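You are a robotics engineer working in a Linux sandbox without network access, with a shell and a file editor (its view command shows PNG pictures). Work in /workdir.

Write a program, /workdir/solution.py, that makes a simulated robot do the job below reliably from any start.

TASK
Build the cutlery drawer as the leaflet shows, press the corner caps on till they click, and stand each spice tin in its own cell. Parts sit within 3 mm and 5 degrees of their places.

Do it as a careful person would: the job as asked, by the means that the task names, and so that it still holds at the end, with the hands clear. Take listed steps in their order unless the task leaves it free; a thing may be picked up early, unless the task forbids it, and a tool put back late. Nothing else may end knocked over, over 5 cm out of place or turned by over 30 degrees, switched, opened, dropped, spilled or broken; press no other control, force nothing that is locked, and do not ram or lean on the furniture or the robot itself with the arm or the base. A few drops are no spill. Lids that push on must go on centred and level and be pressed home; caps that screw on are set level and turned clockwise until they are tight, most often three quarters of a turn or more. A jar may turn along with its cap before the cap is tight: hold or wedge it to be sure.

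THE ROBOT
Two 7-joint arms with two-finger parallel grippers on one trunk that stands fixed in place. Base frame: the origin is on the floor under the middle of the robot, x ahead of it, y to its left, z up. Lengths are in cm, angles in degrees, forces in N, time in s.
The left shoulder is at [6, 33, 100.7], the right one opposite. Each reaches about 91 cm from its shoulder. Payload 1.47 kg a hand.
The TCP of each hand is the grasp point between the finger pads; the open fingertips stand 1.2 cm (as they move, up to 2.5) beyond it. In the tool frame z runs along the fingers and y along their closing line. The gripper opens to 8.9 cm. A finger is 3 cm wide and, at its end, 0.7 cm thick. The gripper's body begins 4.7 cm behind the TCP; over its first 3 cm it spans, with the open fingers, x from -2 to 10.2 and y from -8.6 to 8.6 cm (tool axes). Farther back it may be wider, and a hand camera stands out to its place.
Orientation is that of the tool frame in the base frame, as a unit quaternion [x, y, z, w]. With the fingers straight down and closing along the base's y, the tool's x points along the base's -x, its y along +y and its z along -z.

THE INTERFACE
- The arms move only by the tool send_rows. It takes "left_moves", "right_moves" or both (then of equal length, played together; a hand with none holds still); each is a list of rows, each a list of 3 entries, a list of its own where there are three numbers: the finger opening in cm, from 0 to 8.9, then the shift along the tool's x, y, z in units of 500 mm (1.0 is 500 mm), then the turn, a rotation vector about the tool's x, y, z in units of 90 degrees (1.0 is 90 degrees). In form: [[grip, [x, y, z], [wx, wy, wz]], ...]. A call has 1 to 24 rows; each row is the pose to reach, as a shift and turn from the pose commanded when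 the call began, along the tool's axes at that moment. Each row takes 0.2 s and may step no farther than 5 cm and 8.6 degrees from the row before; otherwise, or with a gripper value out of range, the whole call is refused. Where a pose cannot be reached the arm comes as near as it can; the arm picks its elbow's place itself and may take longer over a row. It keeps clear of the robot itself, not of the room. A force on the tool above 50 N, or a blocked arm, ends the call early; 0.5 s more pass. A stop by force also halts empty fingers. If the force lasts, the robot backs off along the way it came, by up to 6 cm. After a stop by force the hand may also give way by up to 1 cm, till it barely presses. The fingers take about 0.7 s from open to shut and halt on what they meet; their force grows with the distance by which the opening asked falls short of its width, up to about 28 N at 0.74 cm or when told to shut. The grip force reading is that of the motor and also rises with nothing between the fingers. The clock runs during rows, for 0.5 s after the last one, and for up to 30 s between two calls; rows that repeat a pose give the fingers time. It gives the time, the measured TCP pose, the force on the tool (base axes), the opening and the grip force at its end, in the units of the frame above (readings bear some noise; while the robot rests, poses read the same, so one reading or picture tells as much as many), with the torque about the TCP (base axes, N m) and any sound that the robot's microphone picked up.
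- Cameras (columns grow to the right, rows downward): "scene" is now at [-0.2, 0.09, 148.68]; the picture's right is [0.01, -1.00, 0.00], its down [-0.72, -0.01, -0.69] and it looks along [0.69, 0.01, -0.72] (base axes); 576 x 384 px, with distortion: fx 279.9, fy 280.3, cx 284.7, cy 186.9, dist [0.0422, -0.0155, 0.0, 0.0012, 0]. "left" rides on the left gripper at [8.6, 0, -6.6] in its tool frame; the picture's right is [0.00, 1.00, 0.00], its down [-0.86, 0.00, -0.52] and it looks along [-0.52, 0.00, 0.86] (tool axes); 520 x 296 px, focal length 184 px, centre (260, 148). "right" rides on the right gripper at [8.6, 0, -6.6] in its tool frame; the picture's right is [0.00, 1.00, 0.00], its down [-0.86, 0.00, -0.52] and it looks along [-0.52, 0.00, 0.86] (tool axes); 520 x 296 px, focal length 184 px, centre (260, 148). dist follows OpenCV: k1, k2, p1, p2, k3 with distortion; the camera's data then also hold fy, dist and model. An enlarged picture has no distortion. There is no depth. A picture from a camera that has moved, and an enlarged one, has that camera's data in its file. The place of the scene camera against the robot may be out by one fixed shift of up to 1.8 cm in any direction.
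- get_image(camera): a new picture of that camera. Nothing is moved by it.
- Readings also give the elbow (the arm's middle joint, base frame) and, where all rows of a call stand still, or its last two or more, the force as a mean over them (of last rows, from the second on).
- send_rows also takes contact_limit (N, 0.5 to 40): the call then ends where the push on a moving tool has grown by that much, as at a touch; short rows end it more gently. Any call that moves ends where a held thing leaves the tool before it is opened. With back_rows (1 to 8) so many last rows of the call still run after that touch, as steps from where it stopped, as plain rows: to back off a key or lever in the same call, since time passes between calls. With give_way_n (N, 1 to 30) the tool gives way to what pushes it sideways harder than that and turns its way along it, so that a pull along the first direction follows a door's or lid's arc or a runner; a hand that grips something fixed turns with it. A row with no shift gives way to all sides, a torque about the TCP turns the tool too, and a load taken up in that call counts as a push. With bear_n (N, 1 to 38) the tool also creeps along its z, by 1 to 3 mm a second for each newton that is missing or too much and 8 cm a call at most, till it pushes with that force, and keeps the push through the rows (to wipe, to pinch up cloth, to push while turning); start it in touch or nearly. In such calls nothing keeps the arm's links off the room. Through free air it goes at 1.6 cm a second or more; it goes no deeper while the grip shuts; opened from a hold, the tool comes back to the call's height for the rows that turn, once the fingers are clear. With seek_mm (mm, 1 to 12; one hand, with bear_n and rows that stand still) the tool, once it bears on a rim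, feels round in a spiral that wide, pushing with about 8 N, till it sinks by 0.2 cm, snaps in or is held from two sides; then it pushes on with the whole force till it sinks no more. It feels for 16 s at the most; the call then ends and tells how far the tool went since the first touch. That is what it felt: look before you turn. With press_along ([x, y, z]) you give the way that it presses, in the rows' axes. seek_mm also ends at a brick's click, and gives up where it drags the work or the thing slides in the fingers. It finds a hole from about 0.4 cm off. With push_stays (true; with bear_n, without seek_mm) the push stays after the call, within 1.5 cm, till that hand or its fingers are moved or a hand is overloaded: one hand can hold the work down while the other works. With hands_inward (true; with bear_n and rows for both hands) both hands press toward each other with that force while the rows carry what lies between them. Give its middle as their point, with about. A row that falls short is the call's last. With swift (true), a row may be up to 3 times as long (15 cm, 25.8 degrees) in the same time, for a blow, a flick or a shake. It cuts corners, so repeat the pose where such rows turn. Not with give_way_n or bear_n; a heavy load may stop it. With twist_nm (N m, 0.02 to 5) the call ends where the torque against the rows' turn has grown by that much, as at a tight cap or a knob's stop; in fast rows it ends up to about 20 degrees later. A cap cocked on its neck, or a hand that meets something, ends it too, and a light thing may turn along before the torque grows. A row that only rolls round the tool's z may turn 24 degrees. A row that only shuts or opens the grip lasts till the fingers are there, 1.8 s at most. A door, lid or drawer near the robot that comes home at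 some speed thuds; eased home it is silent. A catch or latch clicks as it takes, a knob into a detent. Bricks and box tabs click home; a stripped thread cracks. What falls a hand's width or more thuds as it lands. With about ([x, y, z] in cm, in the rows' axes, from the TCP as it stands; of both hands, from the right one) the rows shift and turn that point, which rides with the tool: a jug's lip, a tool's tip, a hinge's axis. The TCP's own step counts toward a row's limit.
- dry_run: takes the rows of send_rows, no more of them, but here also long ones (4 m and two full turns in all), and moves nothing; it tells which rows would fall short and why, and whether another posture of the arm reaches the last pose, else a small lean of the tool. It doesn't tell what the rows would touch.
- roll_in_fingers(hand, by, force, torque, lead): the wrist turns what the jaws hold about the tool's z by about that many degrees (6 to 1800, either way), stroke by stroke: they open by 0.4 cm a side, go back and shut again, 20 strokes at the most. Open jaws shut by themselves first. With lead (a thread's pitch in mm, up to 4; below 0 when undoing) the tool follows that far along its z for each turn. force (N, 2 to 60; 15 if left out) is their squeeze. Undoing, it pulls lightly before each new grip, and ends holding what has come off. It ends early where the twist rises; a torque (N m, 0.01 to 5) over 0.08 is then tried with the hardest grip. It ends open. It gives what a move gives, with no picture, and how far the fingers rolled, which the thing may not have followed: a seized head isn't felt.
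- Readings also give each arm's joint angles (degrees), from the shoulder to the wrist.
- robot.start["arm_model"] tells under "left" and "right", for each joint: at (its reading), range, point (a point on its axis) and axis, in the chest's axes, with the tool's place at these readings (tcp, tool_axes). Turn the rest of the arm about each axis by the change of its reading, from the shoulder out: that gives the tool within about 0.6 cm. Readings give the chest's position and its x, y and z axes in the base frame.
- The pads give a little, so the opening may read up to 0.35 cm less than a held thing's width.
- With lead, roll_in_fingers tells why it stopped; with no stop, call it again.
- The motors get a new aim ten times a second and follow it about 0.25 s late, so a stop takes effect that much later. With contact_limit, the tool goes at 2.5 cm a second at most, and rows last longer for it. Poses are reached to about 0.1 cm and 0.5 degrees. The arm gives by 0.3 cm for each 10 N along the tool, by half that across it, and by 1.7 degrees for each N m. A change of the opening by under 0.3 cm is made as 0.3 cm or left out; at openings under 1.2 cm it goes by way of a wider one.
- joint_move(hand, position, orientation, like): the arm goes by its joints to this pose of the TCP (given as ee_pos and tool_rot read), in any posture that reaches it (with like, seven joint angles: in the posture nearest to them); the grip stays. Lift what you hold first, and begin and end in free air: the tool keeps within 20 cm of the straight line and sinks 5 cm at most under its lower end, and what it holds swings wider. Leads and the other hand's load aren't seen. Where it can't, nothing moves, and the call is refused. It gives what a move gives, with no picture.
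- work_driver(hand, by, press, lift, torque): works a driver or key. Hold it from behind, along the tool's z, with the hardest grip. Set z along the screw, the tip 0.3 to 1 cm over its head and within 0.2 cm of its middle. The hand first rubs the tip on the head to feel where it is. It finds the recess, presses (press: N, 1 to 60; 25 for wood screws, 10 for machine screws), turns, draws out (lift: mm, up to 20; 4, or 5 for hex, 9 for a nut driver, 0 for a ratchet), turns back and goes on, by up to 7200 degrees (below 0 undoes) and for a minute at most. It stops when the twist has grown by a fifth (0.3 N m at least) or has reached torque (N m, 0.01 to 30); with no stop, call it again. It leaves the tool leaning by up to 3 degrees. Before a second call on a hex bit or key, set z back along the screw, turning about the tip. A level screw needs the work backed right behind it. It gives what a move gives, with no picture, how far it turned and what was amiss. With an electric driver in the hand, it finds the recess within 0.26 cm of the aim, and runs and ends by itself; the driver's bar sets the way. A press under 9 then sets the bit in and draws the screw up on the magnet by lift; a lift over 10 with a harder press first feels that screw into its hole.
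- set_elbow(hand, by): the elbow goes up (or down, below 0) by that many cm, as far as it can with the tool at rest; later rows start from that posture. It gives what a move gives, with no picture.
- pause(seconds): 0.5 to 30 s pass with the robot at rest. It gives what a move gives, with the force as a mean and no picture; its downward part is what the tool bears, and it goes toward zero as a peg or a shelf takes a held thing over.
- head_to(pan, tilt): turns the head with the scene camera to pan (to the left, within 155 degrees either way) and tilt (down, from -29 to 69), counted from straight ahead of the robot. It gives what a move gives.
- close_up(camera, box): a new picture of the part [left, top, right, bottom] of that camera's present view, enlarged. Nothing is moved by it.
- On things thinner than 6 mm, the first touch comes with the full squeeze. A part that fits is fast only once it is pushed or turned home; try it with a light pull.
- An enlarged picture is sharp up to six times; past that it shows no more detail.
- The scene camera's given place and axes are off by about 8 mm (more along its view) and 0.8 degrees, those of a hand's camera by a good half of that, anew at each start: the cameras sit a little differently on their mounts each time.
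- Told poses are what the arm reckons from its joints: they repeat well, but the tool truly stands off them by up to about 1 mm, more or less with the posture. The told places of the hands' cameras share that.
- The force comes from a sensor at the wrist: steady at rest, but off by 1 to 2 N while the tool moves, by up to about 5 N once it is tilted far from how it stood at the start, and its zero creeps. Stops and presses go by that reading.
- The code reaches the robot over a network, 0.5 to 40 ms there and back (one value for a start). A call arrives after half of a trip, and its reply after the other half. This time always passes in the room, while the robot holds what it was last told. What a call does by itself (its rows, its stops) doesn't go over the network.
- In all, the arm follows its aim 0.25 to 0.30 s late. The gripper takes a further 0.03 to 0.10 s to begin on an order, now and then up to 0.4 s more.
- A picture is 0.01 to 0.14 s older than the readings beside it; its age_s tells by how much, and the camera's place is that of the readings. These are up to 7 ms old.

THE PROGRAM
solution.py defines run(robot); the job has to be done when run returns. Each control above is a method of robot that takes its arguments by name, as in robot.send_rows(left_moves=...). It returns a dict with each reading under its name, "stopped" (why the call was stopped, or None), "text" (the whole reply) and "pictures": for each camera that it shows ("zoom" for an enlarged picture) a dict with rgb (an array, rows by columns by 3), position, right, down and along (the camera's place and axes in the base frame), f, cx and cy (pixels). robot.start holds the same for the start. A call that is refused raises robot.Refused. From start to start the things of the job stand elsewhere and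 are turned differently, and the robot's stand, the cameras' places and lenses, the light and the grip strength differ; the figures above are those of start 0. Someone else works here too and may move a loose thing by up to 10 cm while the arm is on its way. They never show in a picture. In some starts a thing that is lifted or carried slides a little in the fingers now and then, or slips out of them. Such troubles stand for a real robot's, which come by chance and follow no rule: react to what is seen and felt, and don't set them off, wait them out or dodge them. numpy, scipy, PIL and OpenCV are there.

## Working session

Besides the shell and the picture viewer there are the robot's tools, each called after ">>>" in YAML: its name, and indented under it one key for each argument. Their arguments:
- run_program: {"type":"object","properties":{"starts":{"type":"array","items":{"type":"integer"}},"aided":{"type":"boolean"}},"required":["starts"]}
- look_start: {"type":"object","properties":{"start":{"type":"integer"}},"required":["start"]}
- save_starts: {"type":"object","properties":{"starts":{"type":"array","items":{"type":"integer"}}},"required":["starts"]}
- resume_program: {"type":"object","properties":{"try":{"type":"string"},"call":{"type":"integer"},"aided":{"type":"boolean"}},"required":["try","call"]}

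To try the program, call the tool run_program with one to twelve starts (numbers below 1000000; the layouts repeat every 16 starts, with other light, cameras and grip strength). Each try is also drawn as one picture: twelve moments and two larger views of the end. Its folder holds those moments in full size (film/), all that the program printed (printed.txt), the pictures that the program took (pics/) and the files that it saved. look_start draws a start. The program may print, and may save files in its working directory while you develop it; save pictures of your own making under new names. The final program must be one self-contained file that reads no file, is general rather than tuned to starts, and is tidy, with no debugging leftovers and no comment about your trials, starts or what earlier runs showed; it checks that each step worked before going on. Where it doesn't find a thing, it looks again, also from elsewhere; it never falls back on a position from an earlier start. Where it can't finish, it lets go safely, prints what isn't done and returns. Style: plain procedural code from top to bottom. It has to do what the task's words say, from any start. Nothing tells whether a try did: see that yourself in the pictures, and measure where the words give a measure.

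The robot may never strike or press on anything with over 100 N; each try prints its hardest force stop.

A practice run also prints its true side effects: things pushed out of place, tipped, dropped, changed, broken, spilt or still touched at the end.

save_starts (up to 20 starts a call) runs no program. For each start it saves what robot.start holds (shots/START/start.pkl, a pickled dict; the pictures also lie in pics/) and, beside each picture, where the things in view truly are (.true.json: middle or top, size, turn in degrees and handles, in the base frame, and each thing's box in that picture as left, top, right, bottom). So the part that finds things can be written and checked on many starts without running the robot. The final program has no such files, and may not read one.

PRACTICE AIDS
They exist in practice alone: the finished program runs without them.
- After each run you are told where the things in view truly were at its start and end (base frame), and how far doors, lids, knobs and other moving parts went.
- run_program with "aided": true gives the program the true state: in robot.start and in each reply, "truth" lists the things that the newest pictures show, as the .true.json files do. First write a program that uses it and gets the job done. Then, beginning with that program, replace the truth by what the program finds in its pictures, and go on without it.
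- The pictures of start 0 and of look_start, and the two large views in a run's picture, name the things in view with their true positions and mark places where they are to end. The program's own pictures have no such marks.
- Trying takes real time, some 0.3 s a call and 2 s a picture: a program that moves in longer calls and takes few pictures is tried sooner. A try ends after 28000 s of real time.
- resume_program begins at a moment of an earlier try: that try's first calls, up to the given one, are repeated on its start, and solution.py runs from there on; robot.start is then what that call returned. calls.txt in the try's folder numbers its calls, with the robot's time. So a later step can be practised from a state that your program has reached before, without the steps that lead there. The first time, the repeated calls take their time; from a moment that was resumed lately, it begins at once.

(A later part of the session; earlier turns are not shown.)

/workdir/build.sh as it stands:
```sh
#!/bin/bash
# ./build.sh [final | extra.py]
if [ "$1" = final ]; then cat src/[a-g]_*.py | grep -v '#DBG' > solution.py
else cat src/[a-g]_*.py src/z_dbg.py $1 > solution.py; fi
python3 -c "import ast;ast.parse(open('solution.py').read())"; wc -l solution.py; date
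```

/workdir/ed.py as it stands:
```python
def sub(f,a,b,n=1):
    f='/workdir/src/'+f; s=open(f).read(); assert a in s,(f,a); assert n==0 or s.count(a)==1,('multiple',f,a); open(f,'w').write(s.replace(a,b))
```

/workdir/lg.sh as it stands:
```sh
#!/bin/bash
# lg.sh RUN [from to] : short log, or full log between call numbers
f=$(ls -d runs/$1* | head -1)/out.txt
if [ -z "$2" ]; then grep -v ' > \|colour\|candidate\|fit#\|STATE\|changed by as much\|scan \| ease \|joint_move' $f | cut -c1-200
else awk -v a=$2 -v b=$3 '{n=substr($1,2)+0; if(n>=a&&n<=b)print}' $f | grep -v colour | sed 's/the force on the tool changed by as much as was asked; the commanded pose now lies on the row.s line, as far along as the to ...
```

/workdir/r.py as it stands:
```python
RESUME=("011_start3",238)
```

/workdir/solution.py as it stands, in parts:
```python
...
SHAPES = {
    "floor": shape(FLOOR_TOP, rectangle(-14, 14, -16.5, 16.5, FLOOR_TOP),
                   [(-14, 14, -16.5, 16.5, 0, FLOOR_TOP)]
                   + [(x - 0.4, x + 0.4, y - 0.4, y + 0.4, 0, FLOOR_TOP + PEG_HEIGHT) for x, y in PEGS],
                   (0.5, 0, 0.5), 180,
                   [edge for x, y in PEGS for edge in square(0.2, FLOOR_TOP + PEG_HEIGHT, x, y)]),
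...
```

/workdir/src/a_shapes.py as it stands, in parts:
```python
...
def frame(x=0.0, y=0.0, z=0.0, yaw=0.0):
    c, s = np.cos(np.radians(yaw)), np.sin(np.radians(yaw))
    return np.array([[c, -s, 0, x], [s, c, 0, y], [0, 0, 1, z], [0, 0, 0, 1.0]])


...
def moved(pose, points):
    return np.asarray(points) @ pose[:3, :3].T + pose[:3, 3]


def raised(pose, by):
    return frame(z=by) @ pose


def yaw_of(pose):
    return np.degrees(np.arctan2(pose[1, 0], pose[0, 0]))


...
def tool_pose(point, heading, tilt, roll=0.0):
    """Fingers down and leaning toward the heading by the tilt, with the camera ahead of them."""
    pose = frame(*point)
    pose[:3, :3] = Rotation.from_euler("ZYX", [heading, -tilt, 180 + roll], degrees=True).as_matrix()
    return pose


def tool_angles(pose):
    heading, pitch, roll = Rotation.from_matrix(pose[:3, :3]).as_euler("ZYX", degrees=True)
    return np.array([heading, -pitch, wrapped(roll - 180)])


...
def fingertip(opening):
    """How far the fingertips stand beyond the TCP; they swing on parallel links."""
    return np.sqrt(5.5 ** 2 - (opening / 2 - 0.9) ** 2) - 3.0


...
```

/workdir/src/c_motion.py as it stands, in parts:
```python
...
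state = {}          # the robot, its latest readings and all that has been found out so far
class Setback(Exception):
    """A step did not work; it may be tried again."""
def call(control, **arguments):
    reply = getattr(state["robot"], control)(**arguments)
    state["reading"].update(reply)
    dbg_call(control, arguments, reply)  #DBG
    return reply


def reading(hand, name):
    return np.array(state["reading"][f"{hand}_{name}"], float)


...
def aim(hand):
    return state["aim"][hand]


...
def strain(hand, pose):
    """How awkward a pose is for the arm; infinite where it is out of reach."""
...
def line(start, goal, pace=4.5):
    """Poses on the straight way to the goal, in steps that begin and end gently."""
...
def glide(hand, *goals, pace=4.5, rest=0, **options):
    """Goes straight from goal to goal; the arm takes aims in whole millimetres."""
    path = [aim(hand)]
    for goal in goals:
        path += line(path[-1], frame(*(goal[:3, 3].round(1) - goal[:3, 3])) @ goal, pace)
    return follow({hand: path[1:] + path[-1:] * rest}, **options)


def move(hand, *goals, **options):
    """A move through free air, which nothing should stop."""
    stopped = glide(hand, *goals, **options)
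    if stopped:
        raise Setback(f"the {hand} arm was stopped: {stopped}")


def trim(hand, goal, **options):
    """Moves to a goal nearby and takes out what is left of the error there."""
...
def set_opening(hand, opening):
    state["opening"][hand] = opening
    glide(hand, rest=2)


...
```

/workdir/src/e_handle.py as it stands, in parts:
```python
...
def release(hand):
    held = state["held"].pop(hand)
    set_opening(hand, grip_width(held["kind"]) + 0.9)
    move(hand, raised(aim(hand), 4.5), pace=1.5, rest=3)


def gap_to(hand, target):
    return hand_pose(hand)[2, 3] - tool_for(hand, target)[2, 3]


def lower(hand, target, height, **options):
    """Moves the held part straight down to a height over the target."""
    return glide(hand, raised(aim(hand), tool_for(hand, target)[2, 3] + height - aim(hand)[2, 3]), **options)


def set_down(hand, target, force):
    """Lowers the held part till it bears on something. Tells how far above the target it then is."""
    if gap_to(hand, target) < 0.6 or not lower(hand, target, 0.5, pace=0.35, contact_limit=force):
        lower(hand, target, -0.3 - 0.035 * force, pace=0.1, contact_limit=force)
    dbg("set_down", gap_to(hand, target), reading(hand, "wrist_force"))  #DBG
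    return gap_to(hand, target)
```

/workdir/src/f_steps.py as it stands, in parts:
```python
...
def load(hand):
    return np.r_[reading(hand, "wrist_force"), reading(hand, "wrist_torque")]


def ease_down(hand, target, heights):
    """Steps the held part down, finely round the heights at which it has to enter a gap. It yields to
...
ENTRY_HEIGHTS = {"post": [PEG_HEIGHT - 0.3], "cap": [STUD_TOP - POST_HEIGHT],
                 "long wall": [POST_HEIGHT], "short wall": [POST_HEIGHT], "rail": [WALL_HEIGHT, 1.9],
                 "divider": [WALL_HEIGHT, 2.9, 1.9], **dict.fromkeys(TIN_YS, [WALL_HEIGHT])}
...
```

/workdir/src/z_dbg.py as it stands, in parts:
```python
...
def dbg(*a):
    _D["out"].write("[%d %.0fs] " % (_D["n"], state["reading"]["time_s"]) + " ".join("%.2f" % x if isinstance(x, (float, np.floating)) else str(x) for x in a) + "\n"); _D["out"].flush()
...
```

```bash
cd /workdir && cat src/f_steps.py src/g_run.py src/z_dbg.py
```

```text
# ---------------------------------------------------------------- the leaflet's steps

def get_ready():
    """Brings both hands to their sides with the cameras ahead, and finds the drawer floor with each."""
    for hand in SIDE:
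        now = hand_pose(hand)
        shift = [48, 40 * SIDE[hand], 106] - now[:3, 3]
        follow({hand: [frame(*(shift * s)) @ now for s in np.linspace(0, 1, int(np.linalg.norm(shift) / 4) + 2)]})
    for hand in SIDE:
        go_home(hand)
    state["drawer"] = find_floor("left")
    state["table"] = state["drawer"][2, 3]
    for hand in SIDE:
        calibrate(hand, state["drawer"])


def draw_floor_near():
    """Slides the floor by its two front pegs to where both arms reach its back."""
    start = state["drawer"]
    pull, turn = np.clip(start[0, 3] - 64.5, 0, 4.5), np.clip(9 - yaw_of(start), -20, 20)
    grips = {hand: tool_pose([-PEG_X, PEG_Y * side, FLOOR_TOP + 3.1], 0, 0) for hand, side in SIDE.items()}
    for hand in SIDE:
        park(hand)
    for hand in SIDE:
        state["opening"][hand] = 3.0
        move(hand, at_cruise(start @ grips[hand]), raised(start @ grips[hand], 5), rest=3)
    track_drawer("right", [take_picture("right")])
    start = state["drawer"]
    for hand in SIDE:
        trim(hand, start @ grips[hand], contact_limit=6)
    for hand in SIDE:
        set_opening(hand, 0)
    way = [frame(-pull * s) @ start @ frame(yaw=turn * s) for s in np.linspace(0, 1, 20)]
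    gripped = all(abs(reading(hand, "opening") - 0.75) < 0.3 for hand in SIDE)
    if gripped:
        follow({hand: [pose @ grips[hand] for pose in way] for hand in SIDE}, contact_limit=20)
    left, right = (hand_pose(hand)[:2, 3] for hand in SIDE)
    yaw = np.degrees(np.arctan2(*(left - right)[::-1])) - 90
    state["drawer"] = frame(*(left + right) / 2, state["table"], yaw) @ frame(PEG_X)
    for hand in SIDE:
        set_opening(hand, 3.0)
        move(hand, at_cruise(aim(hand)))
    view_drawer("right")


def view_drawer(hand, heading=0.0):
    picture = look_down(hand, *moved(state["drawer"], [-1, 0, 0])[:2], 30, yaw_of(state["drawer"]) + heading)
    track_drawer(hand, [picture])
    return picture


def leaflet():
    """The leaflet's steps in their order: a name, the kind of part and its place on the drawer floor."""
    def corners(kind, z):
        return [(f"{name} {kind}", kind, frame(sx * PEG_X, sy * PEG_Y, z, yaw))
                for name, (sx, sy, yaw) in CORNERS.items()]

    return (corners("post", FLOOR_TOP)
            + [("back wall", "long wall", frame(PEG_X, 0, FLOOR_TOP, -90)),
               ("front wall", "long wall", frame(-PEG_X, 0, FLOOR_TOP, -90)),
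               ("right wall", "short wall", frame(0, -PEG_Y, FLOOR_TOP)),
               ("left wall", "short wall", frame(0, PEG_Y, FLOOR_TOP))]
            + corners("cap", FLOOR_TOP + POST_HEIGHT)
            + [("cross rail", "rail", frame(RAIL_X, 0, FLOOR_TOP, 90))]
            + [(f"{name} divider", "divider", frame(0, y, FLOOR_TOP))
               for name, y in zip(("left", "middle", "right"), DIVIDER_YS)]
            + [(f"{kind} tin", kind, frame((RAIL_X + PEG_X) / 2, y, FLOOR_TOP)) for kind, y in TIN_YS.items()])


def choose(kind, place):
    """The loose part of a kind that is handiest for a place, freshly seen with its neighbours."""
    finder, kinds = next((hand, kinds) for hand, kinds in STORES if kind in kinds)
    survey(finder, kinds, {kind: 1})
    if not loose(kind):
        raise Setback(f"no {kind} was found")
    thing = min(loose(kind), key=lambda thing: plan(thing, place)[0] - 100 * thing.get("relayed", 0))
    if thing.get("relayed") or kind in BOARDS:
        return thing
    spot = thing["pose"][:2, 3]
    found = [other for other in scan(finder, kinds, *spot, 11) if other["kind"] == kind]
    if not found:
        raise Setback(f"the {kind} is not where it was")
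    return min(found, key=lambda other: np.linalg.norm(other["pose"][:2, 3] - spot))


def fetch(kind, place):
    """Takes a part with a grip that serves for its place."""
    thing = choose(kind, place)
    while True:
        cost, hand, grip, target, final = plan(thing, place)
        if cost == np.inf:
            raise Setback(f"no grip reaches the {kind}")
        dbg("plan", kind, show(thing["pose"]), cost, hand, grip[0, 3], tool_angles(thing["pose"] @ grip), tool_angles(target @ grip), final)  #DBG
        untangle(hand)
        pick(hand, thing, grip)
        if final:
            state["held"][hand]["place"] = inverse(state["drawer"]) @ target
            return hand
        travel(hand, raised(tool_for(hand, target), 2))
        check_hold(hand)
        trim(hand, raised(tool_for(hand, target), 2))
        set_down(hand, target, 4)
        release(hand)
        thing = {"kind": kind, "pose": target, "relayed": True}
        state["loose"].append(thing)


def line_up(hand, place, height):
    """Carries the held part over its place, measures both there and brings it to a height over it."""
    kind, target = state["held"][hand]["kind"], state["drawer"] @ place
    if kind in BOARDS:
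        lookout = raised(tool_for(hand, target), height + 3)
        if abs(wrapped(yaw_of(lookout) - yaw_of(aim(hand)))) > 45:
            middle = at_cruise(lookout)
            middle[0, 3] = min(lookout[0, 3], state["drawer"][0, 3] + 2)
            travel(hand, middle)
    else:
        lookout = raised(tool_for(hand, target), height + 1)
        lookout[:3, 3] -= moved(frame(yaw=yaw_of(lookout)), [4.5, 0, 0])
    travel(hand, lookout)
    check_hold(hand)
    ahead = moved(target, [SHAPES[kind]["outline"][:, 0].max() * (kind in BOARDS), 0, height - 1])
    track_drawer(hand, [take_picture(hand), take_picture(hand, ahead, 4.0)])
    target = state["drawer"] @ place
    move(hand, raised(tool_for(hand, target), height + 0.7))
    trim(hand, raised(tool_for(hand, target), height))
    dbg("lined up", difference(raised(target, height), hand_pose(hand) @ state["held"][hand]["pose"]))  #DBG
    return target


def confirm(hand, name, kind, place):
    """Measures a part in the drawer and enters it as built."""
    slack = (0.15, 0.1, 0.05, 0.1, 0.1, 0.3) if kind in BOARDS else (0.2, 0.2, 0.1, 0.1, 0.1, 4)
    pose, share = measure(hand, kind, state["drawer"] @ place, 0.3, slack, drawer_solids(name))
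    state["built"][name] = {"kind": kind, "pose": place}
    dbg("confirm", name, difference(state["drawer"] @ place, pose), share)  #DBG


def load(hand):
    return np.r_[reading(hand, "wrist_force"), reading(hand, "wrist_torque")]


def ease_down(hand, target, heights):
    """Steps the held part down, finely round the heights at which it has to enter a gap. It yields to
    a push from the side; where it bears on a rim, it is swept to and fro till it drops in."""
    free, kind = load(hand), state["held"][hand]["kind"]
    fine = [height + step for height in heights for step in (0.05, -0.15, -0.35, -0.55)]
    coarse = [level for level in np.arange(0.6, heights[0] + 0.7, 0.6 if kind in BOARDS else 2.0)
              if min(abs(level - np.array(fine))) > 0.25]
    sweeps = 0
    for level in sorted(fine + coarse, reverse=True):
        if level < 0.45:
            return
        lower(hand, target, level, pace=0.6, contact_limit=15, rest=2)
        for attempt in range(4):
            felt = load(hand) - free
            far_end = felt[3:] @ aim(hand)[:3, 1] * (kind in BOARDS)
            dbg("   ease", gap_to(hand, target), felt[:3] @ target[:3, :3], felt[3:] @ target[:3, :3], (hand_pose(hand) - tool_for(hand, target))[:2, 3] @ target[:2, :2], attempt)  #DBG
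            if felt[2] < 2.5 and (felt[2] < 0.5 or abs(far_end) < 0.12):
                break
            sweeps += 1
            if attempt == 3 or sweeps > 3 + 2 * len(heights):
                raise Setback("it does not go in")
            centre = frame(*0.1 * np.sign(felt[:2]) * (abs(felt[:2]) > 0.6 * felt[2])) @ aim(hand)
            away = -np.sign(far_end) if abs(far_end) > 0.03 * felt[2] else (-1) ** sweeps
            loop = np.array([(0.4 * away, 0, 0), (0.6 * away, 1, 0), (0.6 * away, -1, 0), (0, 0, 0)])
            shifts = moved(frame(yaw=yaw_of(centre)), loop * (0.35 + 0.1 * attempt))
            move(hand, *[frame(*shift) @ centre for shift in shifts], pace=0.2, rest=2)
        if abs(felt[:2]).max() > 1.5:
            move(hand, frame(*0.1 * np.sign(felt[:2]) * (abs(felt[:2]) > 1.5)) @ aim(hand))


ENTRY_HEIGHTS = {"post": [PEG_HEIGHT - 0.3], "cap": [STUD_TOP - POST_HEIGHT],
                 "long wall": [POST_HEIGHT], "short wall": [POST_HEIGHT], "rail": [WALL_HEIGHT, 1.9],
                 "divider": [WALL_HEIGHT, 2.9, 1.9], **dict.fromkeys(TIN_YS, [WALL_HEIGHT])}


def insert(hand, place):
    kind = state["held"][hand]["kind"]
    target = line_up(hand, place, ENTRY_HEIGHTS[kind][0] + (1.3 if "wall" in kind else 0.7))
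    free = load(hand)
    ease_down(hand, target, ENTRY_HEIGHTS[kind])
    if kind == "cap":
        for h in (0.3, 0.2, 0.1, 0, -0.2, -0.4, -0.6, -0.8, -1.0, -1.2):
            lower(hand, target, h, rest=2)
            dbg("CAP", h, gap_to(hand, target), load(hand) - free)
        lower(hand, target, gap_to(hand, target), rest=2)
    elif set_down(hand, target, 6) > 0.5:
        raise Setback("it does not go all the way down")
    release(hand)


def do_step(name, kind, place):
    hand = next(iter(state["held"]), None) or fetch(kind, place)
    place = state["held"][hand]["place"]
    insert(hand, place)
    set_opening(hand, grip_width(kind) + 2.4)
    confirm(hand, name, kind, place)


def recover():
    for hand in SIDE:
        if hand in state["held"] and reading(hand, "opening") < grip_width(state["held"][hand]["kind"]) - 0.5:
            del state["held"][hand]
            dbg("DROPPED")  #DBG
        glide(hand, at_cruise(aim(hand)), pace=1.5)


def run(robot):
    state.clear()
    state.update({"robot": robot, "reading": dict(robot.start), "opening": dict.fromkeys(SIDE, WIDE_OPEN),
                  "mount": dict.fromkeys(SIDE, CAMERA_MOUNT), "table as seen": {}, "held": {}, "loose": [],
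                  "lens": robot.start.get("pictures"), "racks": [], "built": {"floor": {"kind": "floor", "pose": frame()}}})
    state["aim"] = {hand: hand_pose(hand) for hand in SIDE}
    steps = leaflet()
    if not dbg_resume():
        get_ready()
        draw_floor_near()
        for hand, kinds in STORES:
            survey(hand, kinds, {kind: sum(step[1] == kind for step in steps) for kind in kinds})
        dbg_leaflet()  #DBG
    for name, kind, place in steps:
        for attempt in range(3):
            if name not in state["built"]:
                dbg_state(name)  #DBG
                try:
                    do_step(name, kind, place)
                except Setback as trouble:
                    print(f"{name}: {trouble}")
                    dbg("SETBACK", name, trouble)  #DBG
                    recover()
        if name not in state["built"]:
            return
    for hand in SIDE:
        park(hand)

import pickle, time, os, traceback
np.set_printoptions(suppress=True, precision=2, linewidth=250)
_D = {"n": 0, "k": 0, "out": open("out.txt", "w")}
def dbg(*a):
    _D["out"].write("[%d %.0fs] " % (_D["n"], state["reading"]["time_s"]) + " ".join("%.2f" % x if isinstance(x, (float, np.floating)) else str(x) for x in a) + "\n"); _D["out"].flush()
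def show(T):
    lean = np.degrees(np.arccos(min(1, T[2, 2])))
    return "(%.2f %.2f %.2f y%.1f%s)" % (*T[:3, 3], yaw_of(T), " lean%.1f" % lean if lean > .3 else "")
_KNOWN = ("time_s", "left_", "right_", "chest", "head", "left joints", "right joints", "truth", "taken")
def dbg_call(control, arguments, reply):
    _D["n"] += 1
    if control in ("send_rows", "joint_move", "pause"):
        extra = [l for l in reply["text"].split("\n") if not l.startswith(_KNOWN)]
        if extra: dbg("   !", control, extra)
        if control == "joint_move": dbg("joint_move", arguments["hand"], reply[arguments["hand"] + "_joint angles"])
def dbg_aim(h, n):
    r = state["reading"]
    dbg("      >", h, n, reading(h, "ee_pos"), tool_angles(hand_pose(h)), "e", reading(h, "ee_pos") - aim(h)[:3, 3], tool_angles(hand_pose(h)) - tool_angles(aim(h)), r[h + "_opening"], r[h + "_wrist_force"], r[h + "_wrist_torque"], reading(h, "joint angles").round().astype(int))
    with open("aims.txt", "a") as f: print(h, *aim(h)[:3].ravel(), *hand_pose(h)[:3].ravel(), *r[h + "_wrist_force"], file=f)
def dbg_fit(kind, pictures, form, guess, pose, share, shares, solids):
    _D["k"] += 1
    dbg("   fit#%d" % _D["k"], kind, show(pose), "d", difference(guess, pose), float(share), np.array(shares))
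    ims = []
    for p in pictures:
        im = np.ascontiguousarray(p["rgb"].astype(np.uint8)[..., ::-1]); P = moved(pose, form["edges"][:, :3])
        for u, v in project(p, P[in_sight(p, P, [(pose, form["boxes"]), *solids])]):
            cv2.circle(im, (int(round(u)), int(round(v))), 1, (255, 0, 255), -1)
        cv2.putText(im, "%d %s %.2f" % (_D["k"], kind, share), (4, 14), 0, .5, (0, 0, 255)); ims.append(im)
    cv2.imwrite("fit%03d.jpg" % _D["k"], np.hstack(ims))
    with open("fit%03d.pkl" % _D["k"], "wb") as f:
        pickle.dump((kind, [dict(p, rgb=cv2.imencode(".jpg", p["rgb"].astype(np.uint8), [1, 97])[1]) for p in pictures], form, guess, pose, solids), f)
def dbg_state(tag=""):
    dbg("STATE saved", tag)
    pickle.dump({k: v for k, v in state.items() if k not in ("robot", "reading")} | {"arm_model": state["reading"]["arm_model"]}, open("state%d.pkl" % _D["n"], "wb"))

RESUME = None
def dbg_resume():
    if not RESUME: return False
    old = pickle.load(open("/workdir/runs/%s/state%d.pkl" % RESUME, "rb")); _D["n"] = RESUME[1]
    state["reading"]["arm_model"] = old.pop("arm_model"); state.update(old)
    return True
def dbg_leaflet():
    z = call("close_up", camera="scene", box=[180, 40, 396, 184])["pictures"]["zoom"]
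    cv2.imwrite("leaflet.png", np.asarray(z["rgb"], np.uint8)[..., ::-1])
```

```bash
cd /workdir && ls runs/016_start3/state* && tail -3 runs/016_start3/calls.txt && echo 'RESUME=("016_start3",408)' > r.py; ./build.sh r.py
```

```text
runs/016_start3/state238.pkl
runs/016_start3/state245.pkl
runs/016_start3/state284.pkl
runs/016_start3/state331.pkl
runs/016_start3/state368.pkl
runs/016_start3/state408.pkl
runs/016_start3/state419.pkl
runs/016_start3/state428.pkl
436 559.1 s close_up
437 561.4 s send_rows
438 562.2 s send_rows
1141 solution.py
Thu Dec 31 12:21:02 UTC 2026
```

View /workdir/start0/pics/000_scene.png

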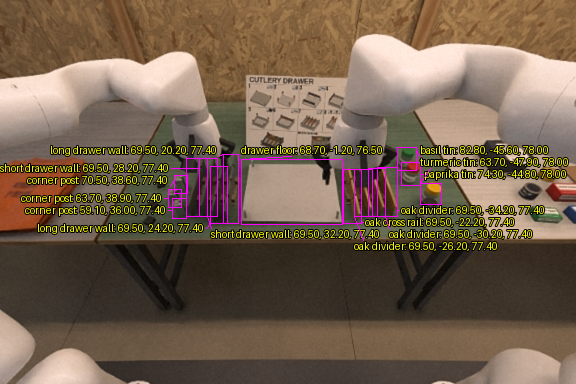

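>>> resume_program:
  try: "016_start3"
  call: 408

```text
start 3: the program ran to its end; ended at 1109 s after 490 calls; force stops 0; side effects: none; picture: runs/017_start3/film.png
truly, at the start (base frame, cm): drawer floor middle [65.8, -1.4, 76.5], turned -87.0 degrees; corner post middle [53.5, 31.8, 77.4], turned -58.0 degrees; corner post middle [65.6, 38.0, 77.4], turned -78.0 degrees; corner post middle [76.9, 36.6, 77.4], turned -112.0 degrees; corner post middle [84.7, 38.4, 77.4], turned -114.0 degrees; long drawer wall middle [69.5, 20.2, 77.4], turned 0.0 degrees; short drawer wall middle [69.5, 28.2, 77.4], turned 0.0 degrees; long drawer wall middle [69.5, 24.2, 77.4], turned 0.0 degrees; short drawer wall middle [69.5, 32.2, 77.4], turned 0.0 degrees; oak cross rail middle [69.5, -22.2, 77.4], turned 0.0 degrees; oak divider middle [69.5, -26.2, 77.4], turned 0.0 degrees; oak divider middle [69.5, -30.2, 77.4], turned 0.0 degrees; oak divider middle [69.5, -34.2, 77.4], turned 0.0 degrees; paprika tin middle [71.5, -44.0, 78.0], turned -89.0 degrees; turmeric tin middle [56.0, -42.8, 78.0], turned -114.0 degrees; basil tin middle [78.5, -40.3, 78.0], turned -109.0 degrees
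truly, at the end (base frame, cm): drawer floor middle [64.5, -1.4, 76.5], turned -81.0 degrees; corner post middle [54.4, -18.1, 79.0], turned 9.0 degrees; corner post middle [79.2, -14.4, 79.0], turned 98.0 degrees; corner post middle [49.9, 11.6, 79.0], turned -82.0 degrees; corner post middle [74.7, 15.4, 79.0], turned -171.0 degrees; long drawer wall middle [52.1, -3.3, 78.6], turned -81.0 degrees; short drawer wall middle [66.8, -16.3, 78.6], turned 8.0 degrees; long drawer wall middle [77.0, 0.5, 78.6], turned -81.0 degrees; short drawer wall middle [62.4, 13.5, 78.6], turned 9.0 degrees; oak cross rail middle [71.4, -0.3, 78.6], turned 99.0 degrees; oak divider middle [64.6, -1.3, 78.6], turned 9.0 degrees; oak divider middle [63.5, 6.1, 78.6], turned 9.0 degrees; oak divider middle [65.8, -8.8, 78.6], turned 9.0 degrees; paprika tin middle [72.6, 11.2, 79.6], turned -12.0 degrees; turmeric tin middle [73.6, 3.8, 79.6], turned -8.0 degrees; basil tin middle [74.8, -3.6, 79.6], turned -73.0 degrees
```

View /workdir/runs/017_start3/film.png

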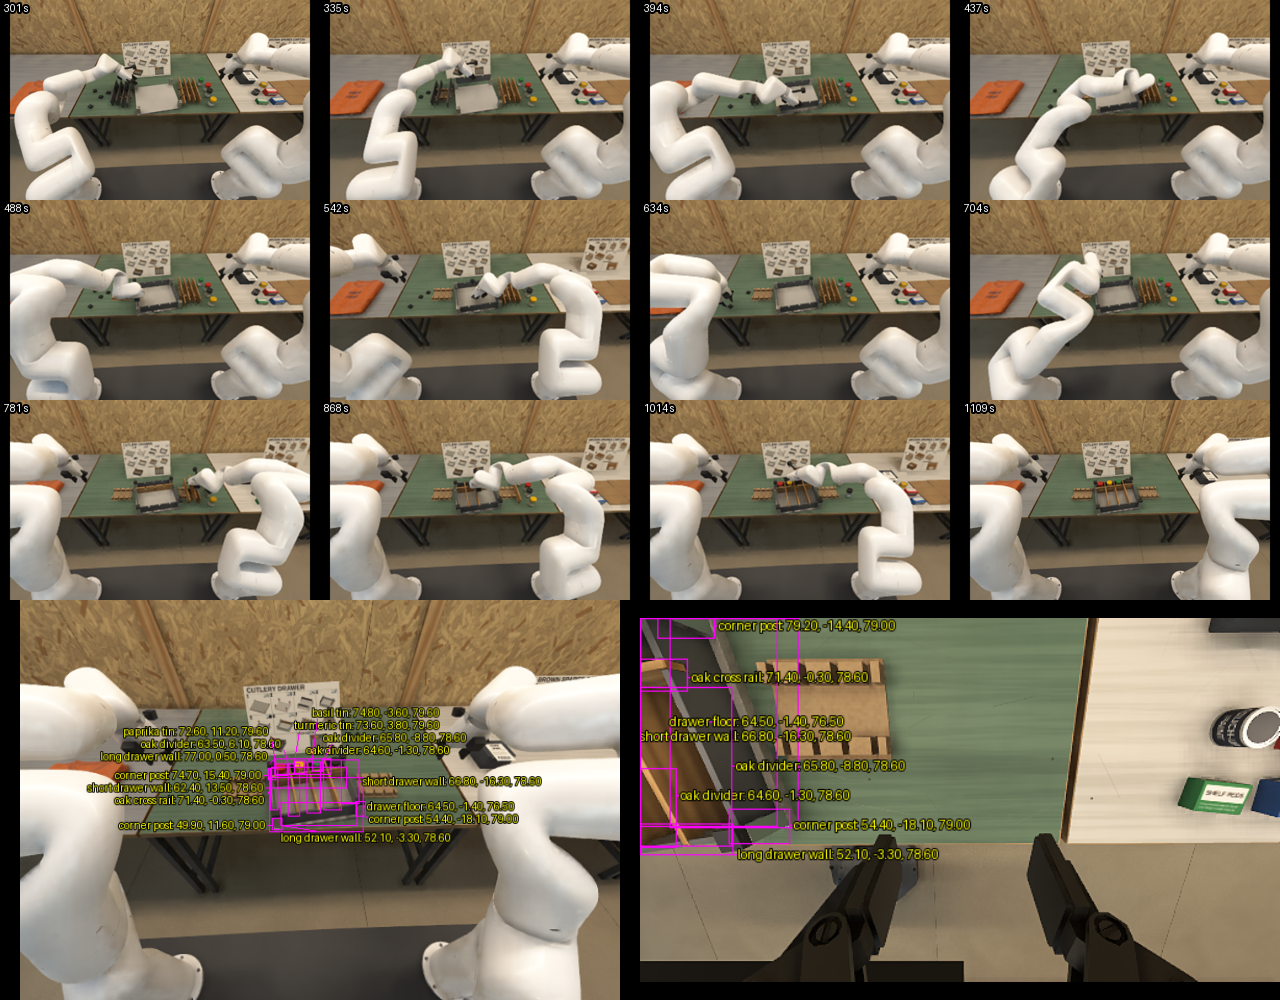

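```bash
cd /workdir; cat runs/017_start3/printed.txt; ./lg.sh 017 | head -120
```

```text
[414 501s] plan cap (73.82 49.65 73.91 y23.0) 17.14 left -0.34 [22.97 20.   -0.  ] [-51.29  20.     0.  ] False
[422 512s] picked cap 2.81 28.1
[426 520s] hold shift 0.26
[430 526s] set_down 0.06 [0.2 0.1 0.4]
[432 529s] plan cap (63.57 -1.58 75.48 y-51.3) 6.54 right -0.00 [38.71 25.    0.  ] [ 8.71 25.    0.  ] True
[441 544s] picked cap 2.81 27.4
[444 549s] hold shift 0.29
[450 553s] lined up [ 0.   -0.01 -0.01  0.15 -0.06 -0.04]
[453 556s] CAP 0.30 0.62 [-0.1   0.1   0.   -0.01 -0.02  0.  ]
[454 558s] CAP 0.20 0.51 [-0.1   0.    0.3   0.    0.    0.01]
[455 559s] CAP 0.10 0.41 [-0.4  -0.2   0.    0.   -0.06  0.01]
[456 560s] CAP 0 0.30 [-0.4   0.    0.1  -0.01 -0.06  0.  ]
[457 561s] CAP -0.20 0.08 [-0.1 -0.2  0.4  0.   0.   0. ]
[458 562s] CAP -0.40 0.07 [-0.7  -0.4   2.7  -0.02  0.   -0.01]
[459 563s] CAP -0.60 0.07 [ 0.   -0.1   3.6  -0.04 -0.02 -0.02]
[460 564s] CAP -0.80 0.06 [-1.5  -0.7   6.7  -0.05  0.01 -0.01]
[461 566s] CAP -1.00 0.06 [-1.9  -0.8   7.8  -0.06  0.03 -0.02]
[462 567s] CAP -1.20 0.07 [-3.   -1.3   9.9  -0.05  0.07 -0.01]
[467 572s] confirm back right cap [ 0.03  0.    0.13  0.   -0.   -2.57] 1.00
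[473 578s] plan cap (66.84 43.05 73.91 y80.2) 1.72 left 0.00 [-9.82 20.   -0.  ] [-81.16  20.    -0.  ] True
[481 587s] picked cap 2.81 27.9
[484 594s] hold shift 0.51
[489 598s] lined up [ 0.02 -0.   -0.06 -0.05  0.02 -0.01]
[492 602s] CAP 0.30 0.29 [-0.2  -0.1   0.    0.02 -0.02  0.01]
[493 603s] CAP 0.20 0.18 [-0.2  -0.1  -0.1   0.01 -0.02  0.01]
[494 604s] CAP 0.10 0.17 [-0.1  -0.2   1.7   0.    0.01  0.01]
[495 606s] CAP 0 0.17 [-0.4   0.2   3.5   0.01  0.03  0.01]
[496 607s] CAP -0.20 0.16 [-0.7   0.6   4.8   0.04  0.04  0.  ]
[497 608s] CAP -0.40 0.16 [-1.8   1.4   8.4   0.05  0.08  0.  ]
[498 609s] CAP -0.60 0.16 [-2.1   1.6   9.5   0.06  0.08  0.  ]
[499 610s] CAP -0.80 0.15 [-2.8   2.4  12.    0.08  0.1   0.  ]
[500 611s] CAP -1.00 0.13 [-2.6   2.9  14.1   0.11  0.09  0.01]
[501 612s] CAP -1.20 0.13 [-3.5   4.6  16.9   0.14  0.12  0.  ]
[506 618s] confirm front right cap [ 0.   -0.    0.12 -0.   -0.   -0.12] 1.00
[509 623s] plan cap (57.36 48.13 73.91 y57.1) 2.95 left -0.09 [57.12  5.   -0.  ] [ 8.75  5.   -0.  ] True
[519 641s] picked cap 2.81 27.8
[522 646s] hold shift 0.19
[526 649s] lined up [ 0.03 -0.07  0.08 -0.06 -0.09  0.37]
[529 652s] CAP 0.30 0.34 [ 0.   -0.1   0.    0.03  0.    0.  ]
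[530 654s] CAP 0.20 0.22 [ 0.1   0.    0.    0.03  0.02 -0.01]
[531 655s] CAP 0.10 0.14 [ 0.1   0.    0.    0.02  0.02 -0.01]
[532 656s] CAP 0 0.14 [-0.1   0.4   2.5   0.03  0.01  0.  ]
[533 657s] CAP -0.20 0.13 [-0.8   0.6   4.6   0.06  0.04  0.  ]
[534 658s] CAP -0.40 0.12 [-1.    1.1   8.2   0.07  0.03  0.  ]
[535 659s] CAP -0.60 0.11 [-2.4   2.   12.1   0.12  0.06  0.  ]
[536 660s]    ! send_rows ['heard: snap']
[536 660s] CAP -0.80 -0.00 [-4.7   2.3  14.5   0.17  0.19  0.  ]
[537 662s] CAP -1.00 -0.00 [-7.5   3.9  19.3   0.23  0.29  0.  ]
[538 663s] CAP -1.20 -0.00 [-7.5   4.6  22.7   0.25  0.3  -0.01]
[543 668s] confirm front left cap [-0.   -0.02  0.06  0.   -0.    0.19] 0.94
[546 672s] plan cap (71.45 38.28 73.91 y77.4) 1.11 left 0.00 [-12.63  20.    -0.  ] [ 8.58 20.    0.  ] True
[557 689s] picked cap 2.81 28.3
[560 694s] hold shift 0.30
[565 698s] lined up [-0.01 -0.02  0.05 -0.07 -0.09 -0.17]
[568 701s] CAP 0.30 0.38 [ 0.1   0.2   0.   -0.02  0.02 -0.01]
[569 702s] CAP 0.20 0.27 [ 0.1   0.2   0.1  -0.02  0.03 -0.01]
[570 704s] CAP 0.10 0.17 [ 0.1   0.2   0.1  -0.03  0.02  0.  ]
[571 705s] CAP 0 0.14 [-0.1   0.1   1.3   0.    0.03  0.01]
[572 706s] CAP -0.20 0.13 [-0.8   0.2   3.3   0.    0.04  0.01]
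[573 707s] CAP -0.40 0.13 [-2.1   0.3   5.9   0.01  0.09  0.01]
[574 708s] CAP -0.60 0.13 [-3.6   0.6   8.6  -0.01  0.13  0.  ]
[575 709s] CAP -0.80 0.12 [-4.6   0.7  10.1   0.02  0.17  0.01]
[576 711s] CAP -1.00 0.12 [-4.7   0.6  13.    0.01  0.18  0.02]
[577 712s] CAP -1.20 0.12 [-7.8   1.   16.    0.04  0.26  0.03]
[582 717s] confirm back left cap [-0.02 -0.04  0.1  -0.   -0.   -0.15] 1.00
[582 717s] plan rail (69.49 -22.12 74.30 y0.2) 8.25 right -0.59 [ 0.16 36.    0.06] [98.7 36.   0. ] True
[592 729s] picked rail 0.79 27.9
[596 737s] hold shift 1.54
[602 741s] lined up [ 0.06  0.05 -0.02 -0.19 -0.11  0.04]
[619 763s] set_down -0.02 [-0.2 -0.5  1.5]
[625 768s] confirm cross rail [-0.02  0.05 -0.   -0.01  0.    0.11] 0.94
[625 768s] plan divider (69.57 -30.12 74.34 y0.2) 5.97 right 1.61 [ 0.14 36.    0.1 ] [ 8.78 36.   -0.  ] True
[635 780s] picked divider 0.79 28.1
[638 785s] hold shift 0.42
[644 789s] lined up [-0.03  0.03  0.08 -0.04 -0.21  0.21]
[664 817s] set_down -0.01 [ 1.2 -0.6 -0.2]
[670 821s] confirm left divider [ 0.01  0.03 -0.   -0.    0.    0.19] 1.00
[670 821s] plan divider (69.55 -26.13 74.34 y0.2) 3.30 right 1.61 [ 0.26 36.   -0.14] [ 8.74 36.    0.  ] True
[680 832s] picked divider 0.79 28.0
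[683 837s] hold shift 1.04
[688 840s] lined up [-0.06 -0.01  0.07  0.04 -0.15  0.01]
[707 864s] set_down -0.02 [ 1.2  0.1 -1.1]
[713 869s] confirm middle divider [-0.09  0.02 -0.01 -0.    0.    0.14] 1.00
[713 869s] plan divider (69.54 -34.11 74.27 y0.2 lean0.4) 3.30 right 1.61 [-0.06 36.    0.44] [ 8.71 36.   -0.  ] True
[724 881s] picked divider 0.79 28.2
[727 885s] hold shift 0.50
[733 890s] lined up [-0.03  0.06  0.05 -0.03 -0.14  0.3 ]
[752 914s] set_down -0.05 [ 1.5 -0.2 -1.7]
[758 918s] confirm right divider [ 0.    0.05 -0.   -0.01  0.    0.21] 1.00
[765 923s] plan paprika (71.53 -43.99 73.95 y-4.9) 3.30 right -0.66 [-34.93  50.    -0.  ] [38.75 50.   -0.  ] True
[773 934s] picked paprika 4.36 28.1
[776 940s] hold shift 0.14
[782 944s] lined up [ 0.07 -0.03  0.13 -0.3  -0.31  0.34]
[792 960s] set_down 0.02 [ 2.2  0.4 -1.2]
[796 964s] confirm paprika tin [ 0.03 -0.1  -0.09  0.    0.   -0.1 ] 1.00
[800 969s] plan turmeric (56.03 -42.77 73.95 y-0.2) 4.64 right -0.20 [-75.25  50.    -0.  ] [38.69 50.   -0.  ] True
[809 984s] picked turmeric 4.32 27.8
[812 990s] hold shift 0.53
[817 995s] lined up [ 0.02  0.06  0.   -0.   -0.07 -0.12]
[827 1010s] set_down -0.06 [ 2.5  0.5 -0.1]
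[831 1014s] confirm turmeric tin [-0.   -0.   -0.08  0.   -0.   -0.45] 1.00
[834 1018s] plan basil (78.56 -40.18 73.95 y0.1) 3.30 right -0.77 [ 0.06 50.   -0.  ] [38.6 50.  -0. ] True
[841 1028s] picked basil 4.36 27.6
[844 1033s] hold shift 0.38
[849 1036s] lined up [ 0.05 -0.01 -0.07  0.05 -0.02 -0.  ]
[859 1052s] set_down -0.01 [ 2.4 -0.3  0.2]
[863 1056s] confirm basil tin [ 0.07 -0.04 -0.09  0.    0.   -0.64] 0.00
[866 1060s] plan pepper (65.21 -43.18 73.95 y1.8) 3.72 right -0.50 [46.82 45.    0.  ] [-21.28  45.    -0.  ] True
[875 1078s] picked pepper 4.36 27.6
[878 1084s] hold shift 0.13
[882 1086s] lined up [ 0.05  0.01 -0.   -0.04 -0.04  0.15]
[892 1101s] set_down -0.08 [0.  0.  3.2]
[896 1106s] confirm pepper tin [ 0.01  0.01 -0.13  0.   -0.   -0.66] 1.00
```

```bash
cd /workdir
python3 - <<'E'
from ed import sub
sub('c_motion.py','''    state["reading"].update(reply)
''','''    state["reading"].update(reply)
    state["heard"] += [line for line in reply["text"].splitlines() if line.startswith("heard")]
''')
sub('g_run.py','''"held": {}, "loose": [],''','''"held": {}, "loose": [], "heard": [],''')
sub('f_steps.py','''    free = load(hand)
    ease_down(hand, target, ENTRY_HEIGHTS[kind])
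    if kind == "cap":
        for h in (0.3, 0.2, 0.1, 0, -0.2, -0.4, -0.6, -0.8, -1.0, -1.2):
            lower(hand, target, h, rest=2)
            dbg("CAP", h, gap_to(hand, target), load(hand) - free)
        lower(hand, target, gap_to(hand, target), rest=2)
    elif set_down(hand, target, 6) > 0.5:
        raise Setback("it does not go all the way down")
    release(hand)
''','''    free = load(hand)
    state["heard"] = []
    ease_down(hand, target, ENTRY_HEIGHTS[kind])
    if set_down(hand, target, 6) > 0.5:
        raise Setback("it does not go all the way down")
    if kind == "cap" and not FINGERTIPS:
        press(hand, free)
    release(hand)
    if kind == "cap" and not clicked():
        press_with_fingertips(hand, moved(target, [0, 0, SHAPES[kind]["height"]]))
''')
sub('f_steps.py','''def insert(hand, place):''','''FINGERTIPS = False


def clicked():
    return any("snap" in sound or "click" in sound for sound in state["heard"])


def press(hand, free):
    """Pushes down harder and harder, yielding to the sides, till a click is heard; then eases off."""
    start = aim(hand)
    for _ in range(12):
        felt = load(hand) - free
        dbg("   press", reading(hand, "ee_pos"), felt)  #DBG
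        if clicked() or felt[2] > 37 or glide(hand, frame(*felt[:2] / 20, -0.45) @ aim(hand), rest=1):
            break
    glide(hand, start, pace=1.0)


def press_with_fingertips(hand, point):
    poses = [tool_pose(point, yaw_of(aim(hand)), tilt) @ frame(1.2, 0, -fingertip(0)) for tilt in range(10, 50, 5)]
    pose = min(poses, key=lambda pose: strain(hand, pose) + tool_angles(pose)[1] / 4)
    set_opening(hand, 0)
    move(hand, raised(pose, 2.5))
    trim(hand, raised(pose, 0.8))
    free = load(hand)
    glide(hand, raised(aim(hand), -1.5), pace=0.2, contact_limit=4)
    press(hand, free)
    move(hand, raised(aim(hand), 3), rest=3)


def insert(hand, place):''')
E
cat > r.py <<'E'
RESUME=("016_start3",408)
_leaf=leaflet
def leaflet(): return _leaf()[:12]
_do=do_step
def do_step(name,kind,place):
    global FINGERTIPS
    FINGERTIPS = name in ("back right cap","front left cap")
    _do(name,kind,place)
E
./build.sh r.py
```

```text
1179 solution.py
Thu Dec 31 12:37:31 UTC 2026
```

>>> resume_program:
  try: "016_start3"
  call: 408

```text
start 3: the program ran to its end; ended at 708 s after 167 calls; force stops 0; side effects: none; picture: runs/018_start3/film.png
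truly, at the start (base frame, cm): drawer floor middle [65.8, -1.4, 76.5], turned -87.0 degrees; corner post middle [53.5, 31.8, 77.4], turned -58.0 degrees; corner post middle [65.6, 38.0, 77.4], turned -78.0 degrees; corner post middle [76.9, 36.6, 77.4], turned -112.0 degrees; corner post middle [84.7, 38.4, 77.4], turned -114.0 degrees; long drawer wall middle [69.5, 20.2, 77.4], turned 0.0 degrees; short drawer wall middle [69.5, 28.2, 77.4], turned 0.0 degrees; long drawer wall middle [69.5, 24.2, 77.4], turned 0.0 degrees; short drawer wall middle [69.5, 32.2, 77.4], turned 0.0 degrees; oak cross rail middle [69.5, -22.2, 77.4], turned 0.0 degrees; oak divider middle [69.5, -26.2, 77.4], turned 0.0 degrees; oak divider middle [69.5, -30.2, 77.4], turned 0.0 degrees; oak divider middle [69.5, -34.2, 77.4], turned 0.0 degrees; paprika tin middle [71.5, -44.0, 78.0], turned -89.0 degrees; turmeric tin middle [56.0, -42.8, 78.0], turned -114.0 degrees; basil tin middle [78.5, -40.3, 78.0], turned -109.0 degrees
truly, at the end (base frame, cm): drawer floor middle [64.5, -1.4, 76.5], turned -81.0 degrees; corner post middle [54.4, -18.0, 79.0], turned 9.0 degrees; corner post middle [79.1, -14.3, 79.0], turned 98.0 degrees; corner post middle [50.0, 11.6, 79.0], turned -82.0 degrees; corner post middle [74.6, 15.3, 79.0], turned -171.0 degrees; long drawer wall middle [52.2, -3.2, 78.6], turned -81.0 degrees; short drawer wall middle [66.7, -16.2, 78.6], turned 9.0 degrees; long drawer wall middle [76.9, 0.5, 78.6], turned -81.0 degrees; short drawer wall middle [62.3, 13.4, 78.6], turned 9.0 degrees; oak cross rail middle [69.5, -22.2, 77.4], turned 0.0 degrees; oak divider middle [69.5, -26.2, 77.4], turned 0.0 degrees; oak divider middle [69.5, -30.2, 77.4], turned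 0.0 degrees; oak divider middle [69.5, -34.2, 77.4], turned 0.0 degrees; paprika tin middle [71.5, -44.0, 78.0], turned -89.0 degrees; turmeric tin middle [56.0, -42.8, 78.0], turned -114.0 degrees; basil tin middle [78.5, -40.3, 78.0], turned -109.0 degrees
```

```bash
cd /workdir; cat runs/018_start3/printed.txt; ./lg.sh 018 | head -120
```

```text
[414 501s] plan cap (73.87 49.66 73.91 y20.8) 17.14 left -0.34 [20.82 20.   -0.  ] [-51.29  20.     0.  ] False
[423 513s] picked cap 2.81 27.1
[427 520s] hold shift 0.35
[431 526s] set_down 0.07 [ 0.2 -0.2  0.5]
[433 529s] plan cap (63.57 -1.58 75.48 y-51.3) 6.54 right -0.00 [38.71 25.    0.  ] [ 8.71 25.    0.  ] True
[442 544s] picked cap 2.81 28.2
[445 549s] hold shift 0.38
[451 553s] lined up [-0.02 -0.04 -0.    0.03 -0.15  0.25]
[455 559s] set_down 0.06 [ 0.2 -0.9  3.2]
[463 569s]    press [ 79.25 -14.16  86.18] [-0.2  -0.1   1.   -0.04  0.01 -0.01]
[464 570s]    press [ 79.26 -14.17  86.17] [-0.2  -0.1   4.8   0.01 -0.01  0.  ]
[465 571s]    press [ 79.29 -14.14  86.17] [-3.3  -0.7  10.4  -0.05  0.09 -0.02]
[466 572s]    press [ 79.25 -14.15  86.16] [-1.5  -0.6  13.7  -0.06  0.06 -0.01]
[467 573s]    press [ 79.24 -14.15  86.14] [-1.2  -1.2  17.2  -0.03  0.1   0.02]
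[468 574s]    press [ 79.24 -14.16  86.13] [-2.3  -0.8  20.3  -0.05  0.14  0.  ]
[469 575s]    ! send_rows ['heard: snap']
[469 575s]    press [ 79.2  -14.18  86.03] [-2.6  -1.3  23.2  -0.06  0.12  0.  ]
[473 579s] confirm back right cap [-0.01  0.03  0.08  0.   -0.    0.23] 1.00
[479 584s] plan cap (66.85 43.04 73.91 y80.2) 1.72 left 0.00 [-9.82 20.   -0.  ] [-81.11  20.    -0.  ] True
[487 594s] picked cap 2.81 27.8
[490 600s] hold shift 1.11
[496 606s] lined up [-0.03  0.    0.    0.07  0.14  0.11]
[499 612s] set_down 0.18 [ 0.4 -0.5  0.4]
[499 612s]    press [ 54.36 -17.75  85.01] [-0.1  -0.4   0.7   0.    0.01  0.01]
[500 612s]    press [ 54.37 -17.72  85.  ] [-0.9  -0.4   5.3   0.01  0.02  0.01]
[501 614s]    press [ 54.38 -17.79  84.99] [-1.6   1.3  11.1   0.05  0.05  0.01]
[502 614s]    press [ 54.38 -17.84  84.99] [-1.8   1.7  16.5   0.06  0.04  0.02]
[503 615s]    ! send_rows ['heard: snap']
[503 615s]    press [ 54.29 -17.78  84.87] [-2.2   2.1  21.3   0.19  0.19  0.01]
[508 621s] confirm front right cap [-0.03  0.01  0.08 -0.   -0.   -0.07] 1.00
[511 626s] plan cap (57.37 48.16 73.92 y57.0) 2.95 left -0.09 [56.98  5.    0.  ] [ 8.69  5.   -0.  ] True
[520 640s] picked cap 2.81 27.1
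[523 646s] hold shift 0.51
[527 648s] lined up [ 0.04  0.01 -0.01 -0.03  0.05  0.13]
[530 653s] set_down 0.16 [ 0.  -0.1  0.1]
[536 662s]    press [50.71 11.71 85.93] [-0.1   0.1   0.7   0.    0.03  0.  ]
[537 663s]    press [50.77 11.64 85.93] [-1.3   1.1   7.    0.03  0.15  0.  ]
[538 664s]    ! send_rows ['heard: snap']
[538 664s]    press [50.71 11.67 85.83] [-3.2   1.8  13.2   0.05  0.24 -0.01]
[542 667s] confirm front left cap [ 0.   -0.04  0.04  0.    0.    0.06] 0.94
[545 670s] plan cap (71.45 38.27 73.91 y77.3) 1.11 left 0.00 [-12.65  20.    -0.  ] [ 8.59 20.   -0.  ] True
[552 680s] picked cap 2.81 28.0
[555 685s] hold shift 0.95
[559 687s] lined up [-0.06 -0.03  0.03 -0.27 -0.11 -0.16]
[562 693s] set_down 0.12 [-0.1  0.4  0.2]
[562 693s]    press [74.31 15.15 84.96] [-0.1   0.4   0.8  -0.03  0.   -0.02]
[563 694s]    press [74.35 15.15 84.94] [-1.7   0.6   6.3   0.01  0.05  0.  ]
[564 695s]    press [74.35 15.15 84.93] [-2.1   1.5  11.5   0.07  0.06  0.  ]
[565 696s]    press [74.34 15.17 84.93] [-2.4   0.9  15.1   0.04  0.07  0.  ]
[566 696s]    press [74.34 15.17 84.91] [-3.7   1.5  20.    0.04  0.08  0.  ]
[567 698s]    press [74.31 15.16 84.88] [-2.6   0.8  22.8   0.03 -0.02  0.  ]
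[568 698s]    ! send_rows ['heard: snap']
[568 698s]    press [74.28 15.21 84.81] [-3.5   1.4  27.8   0.11  0.15  0.  ]
[573 704s] confirm back left cap [ 0.   -0.    0.05  0.   -0.    0.  ] 1.00
```

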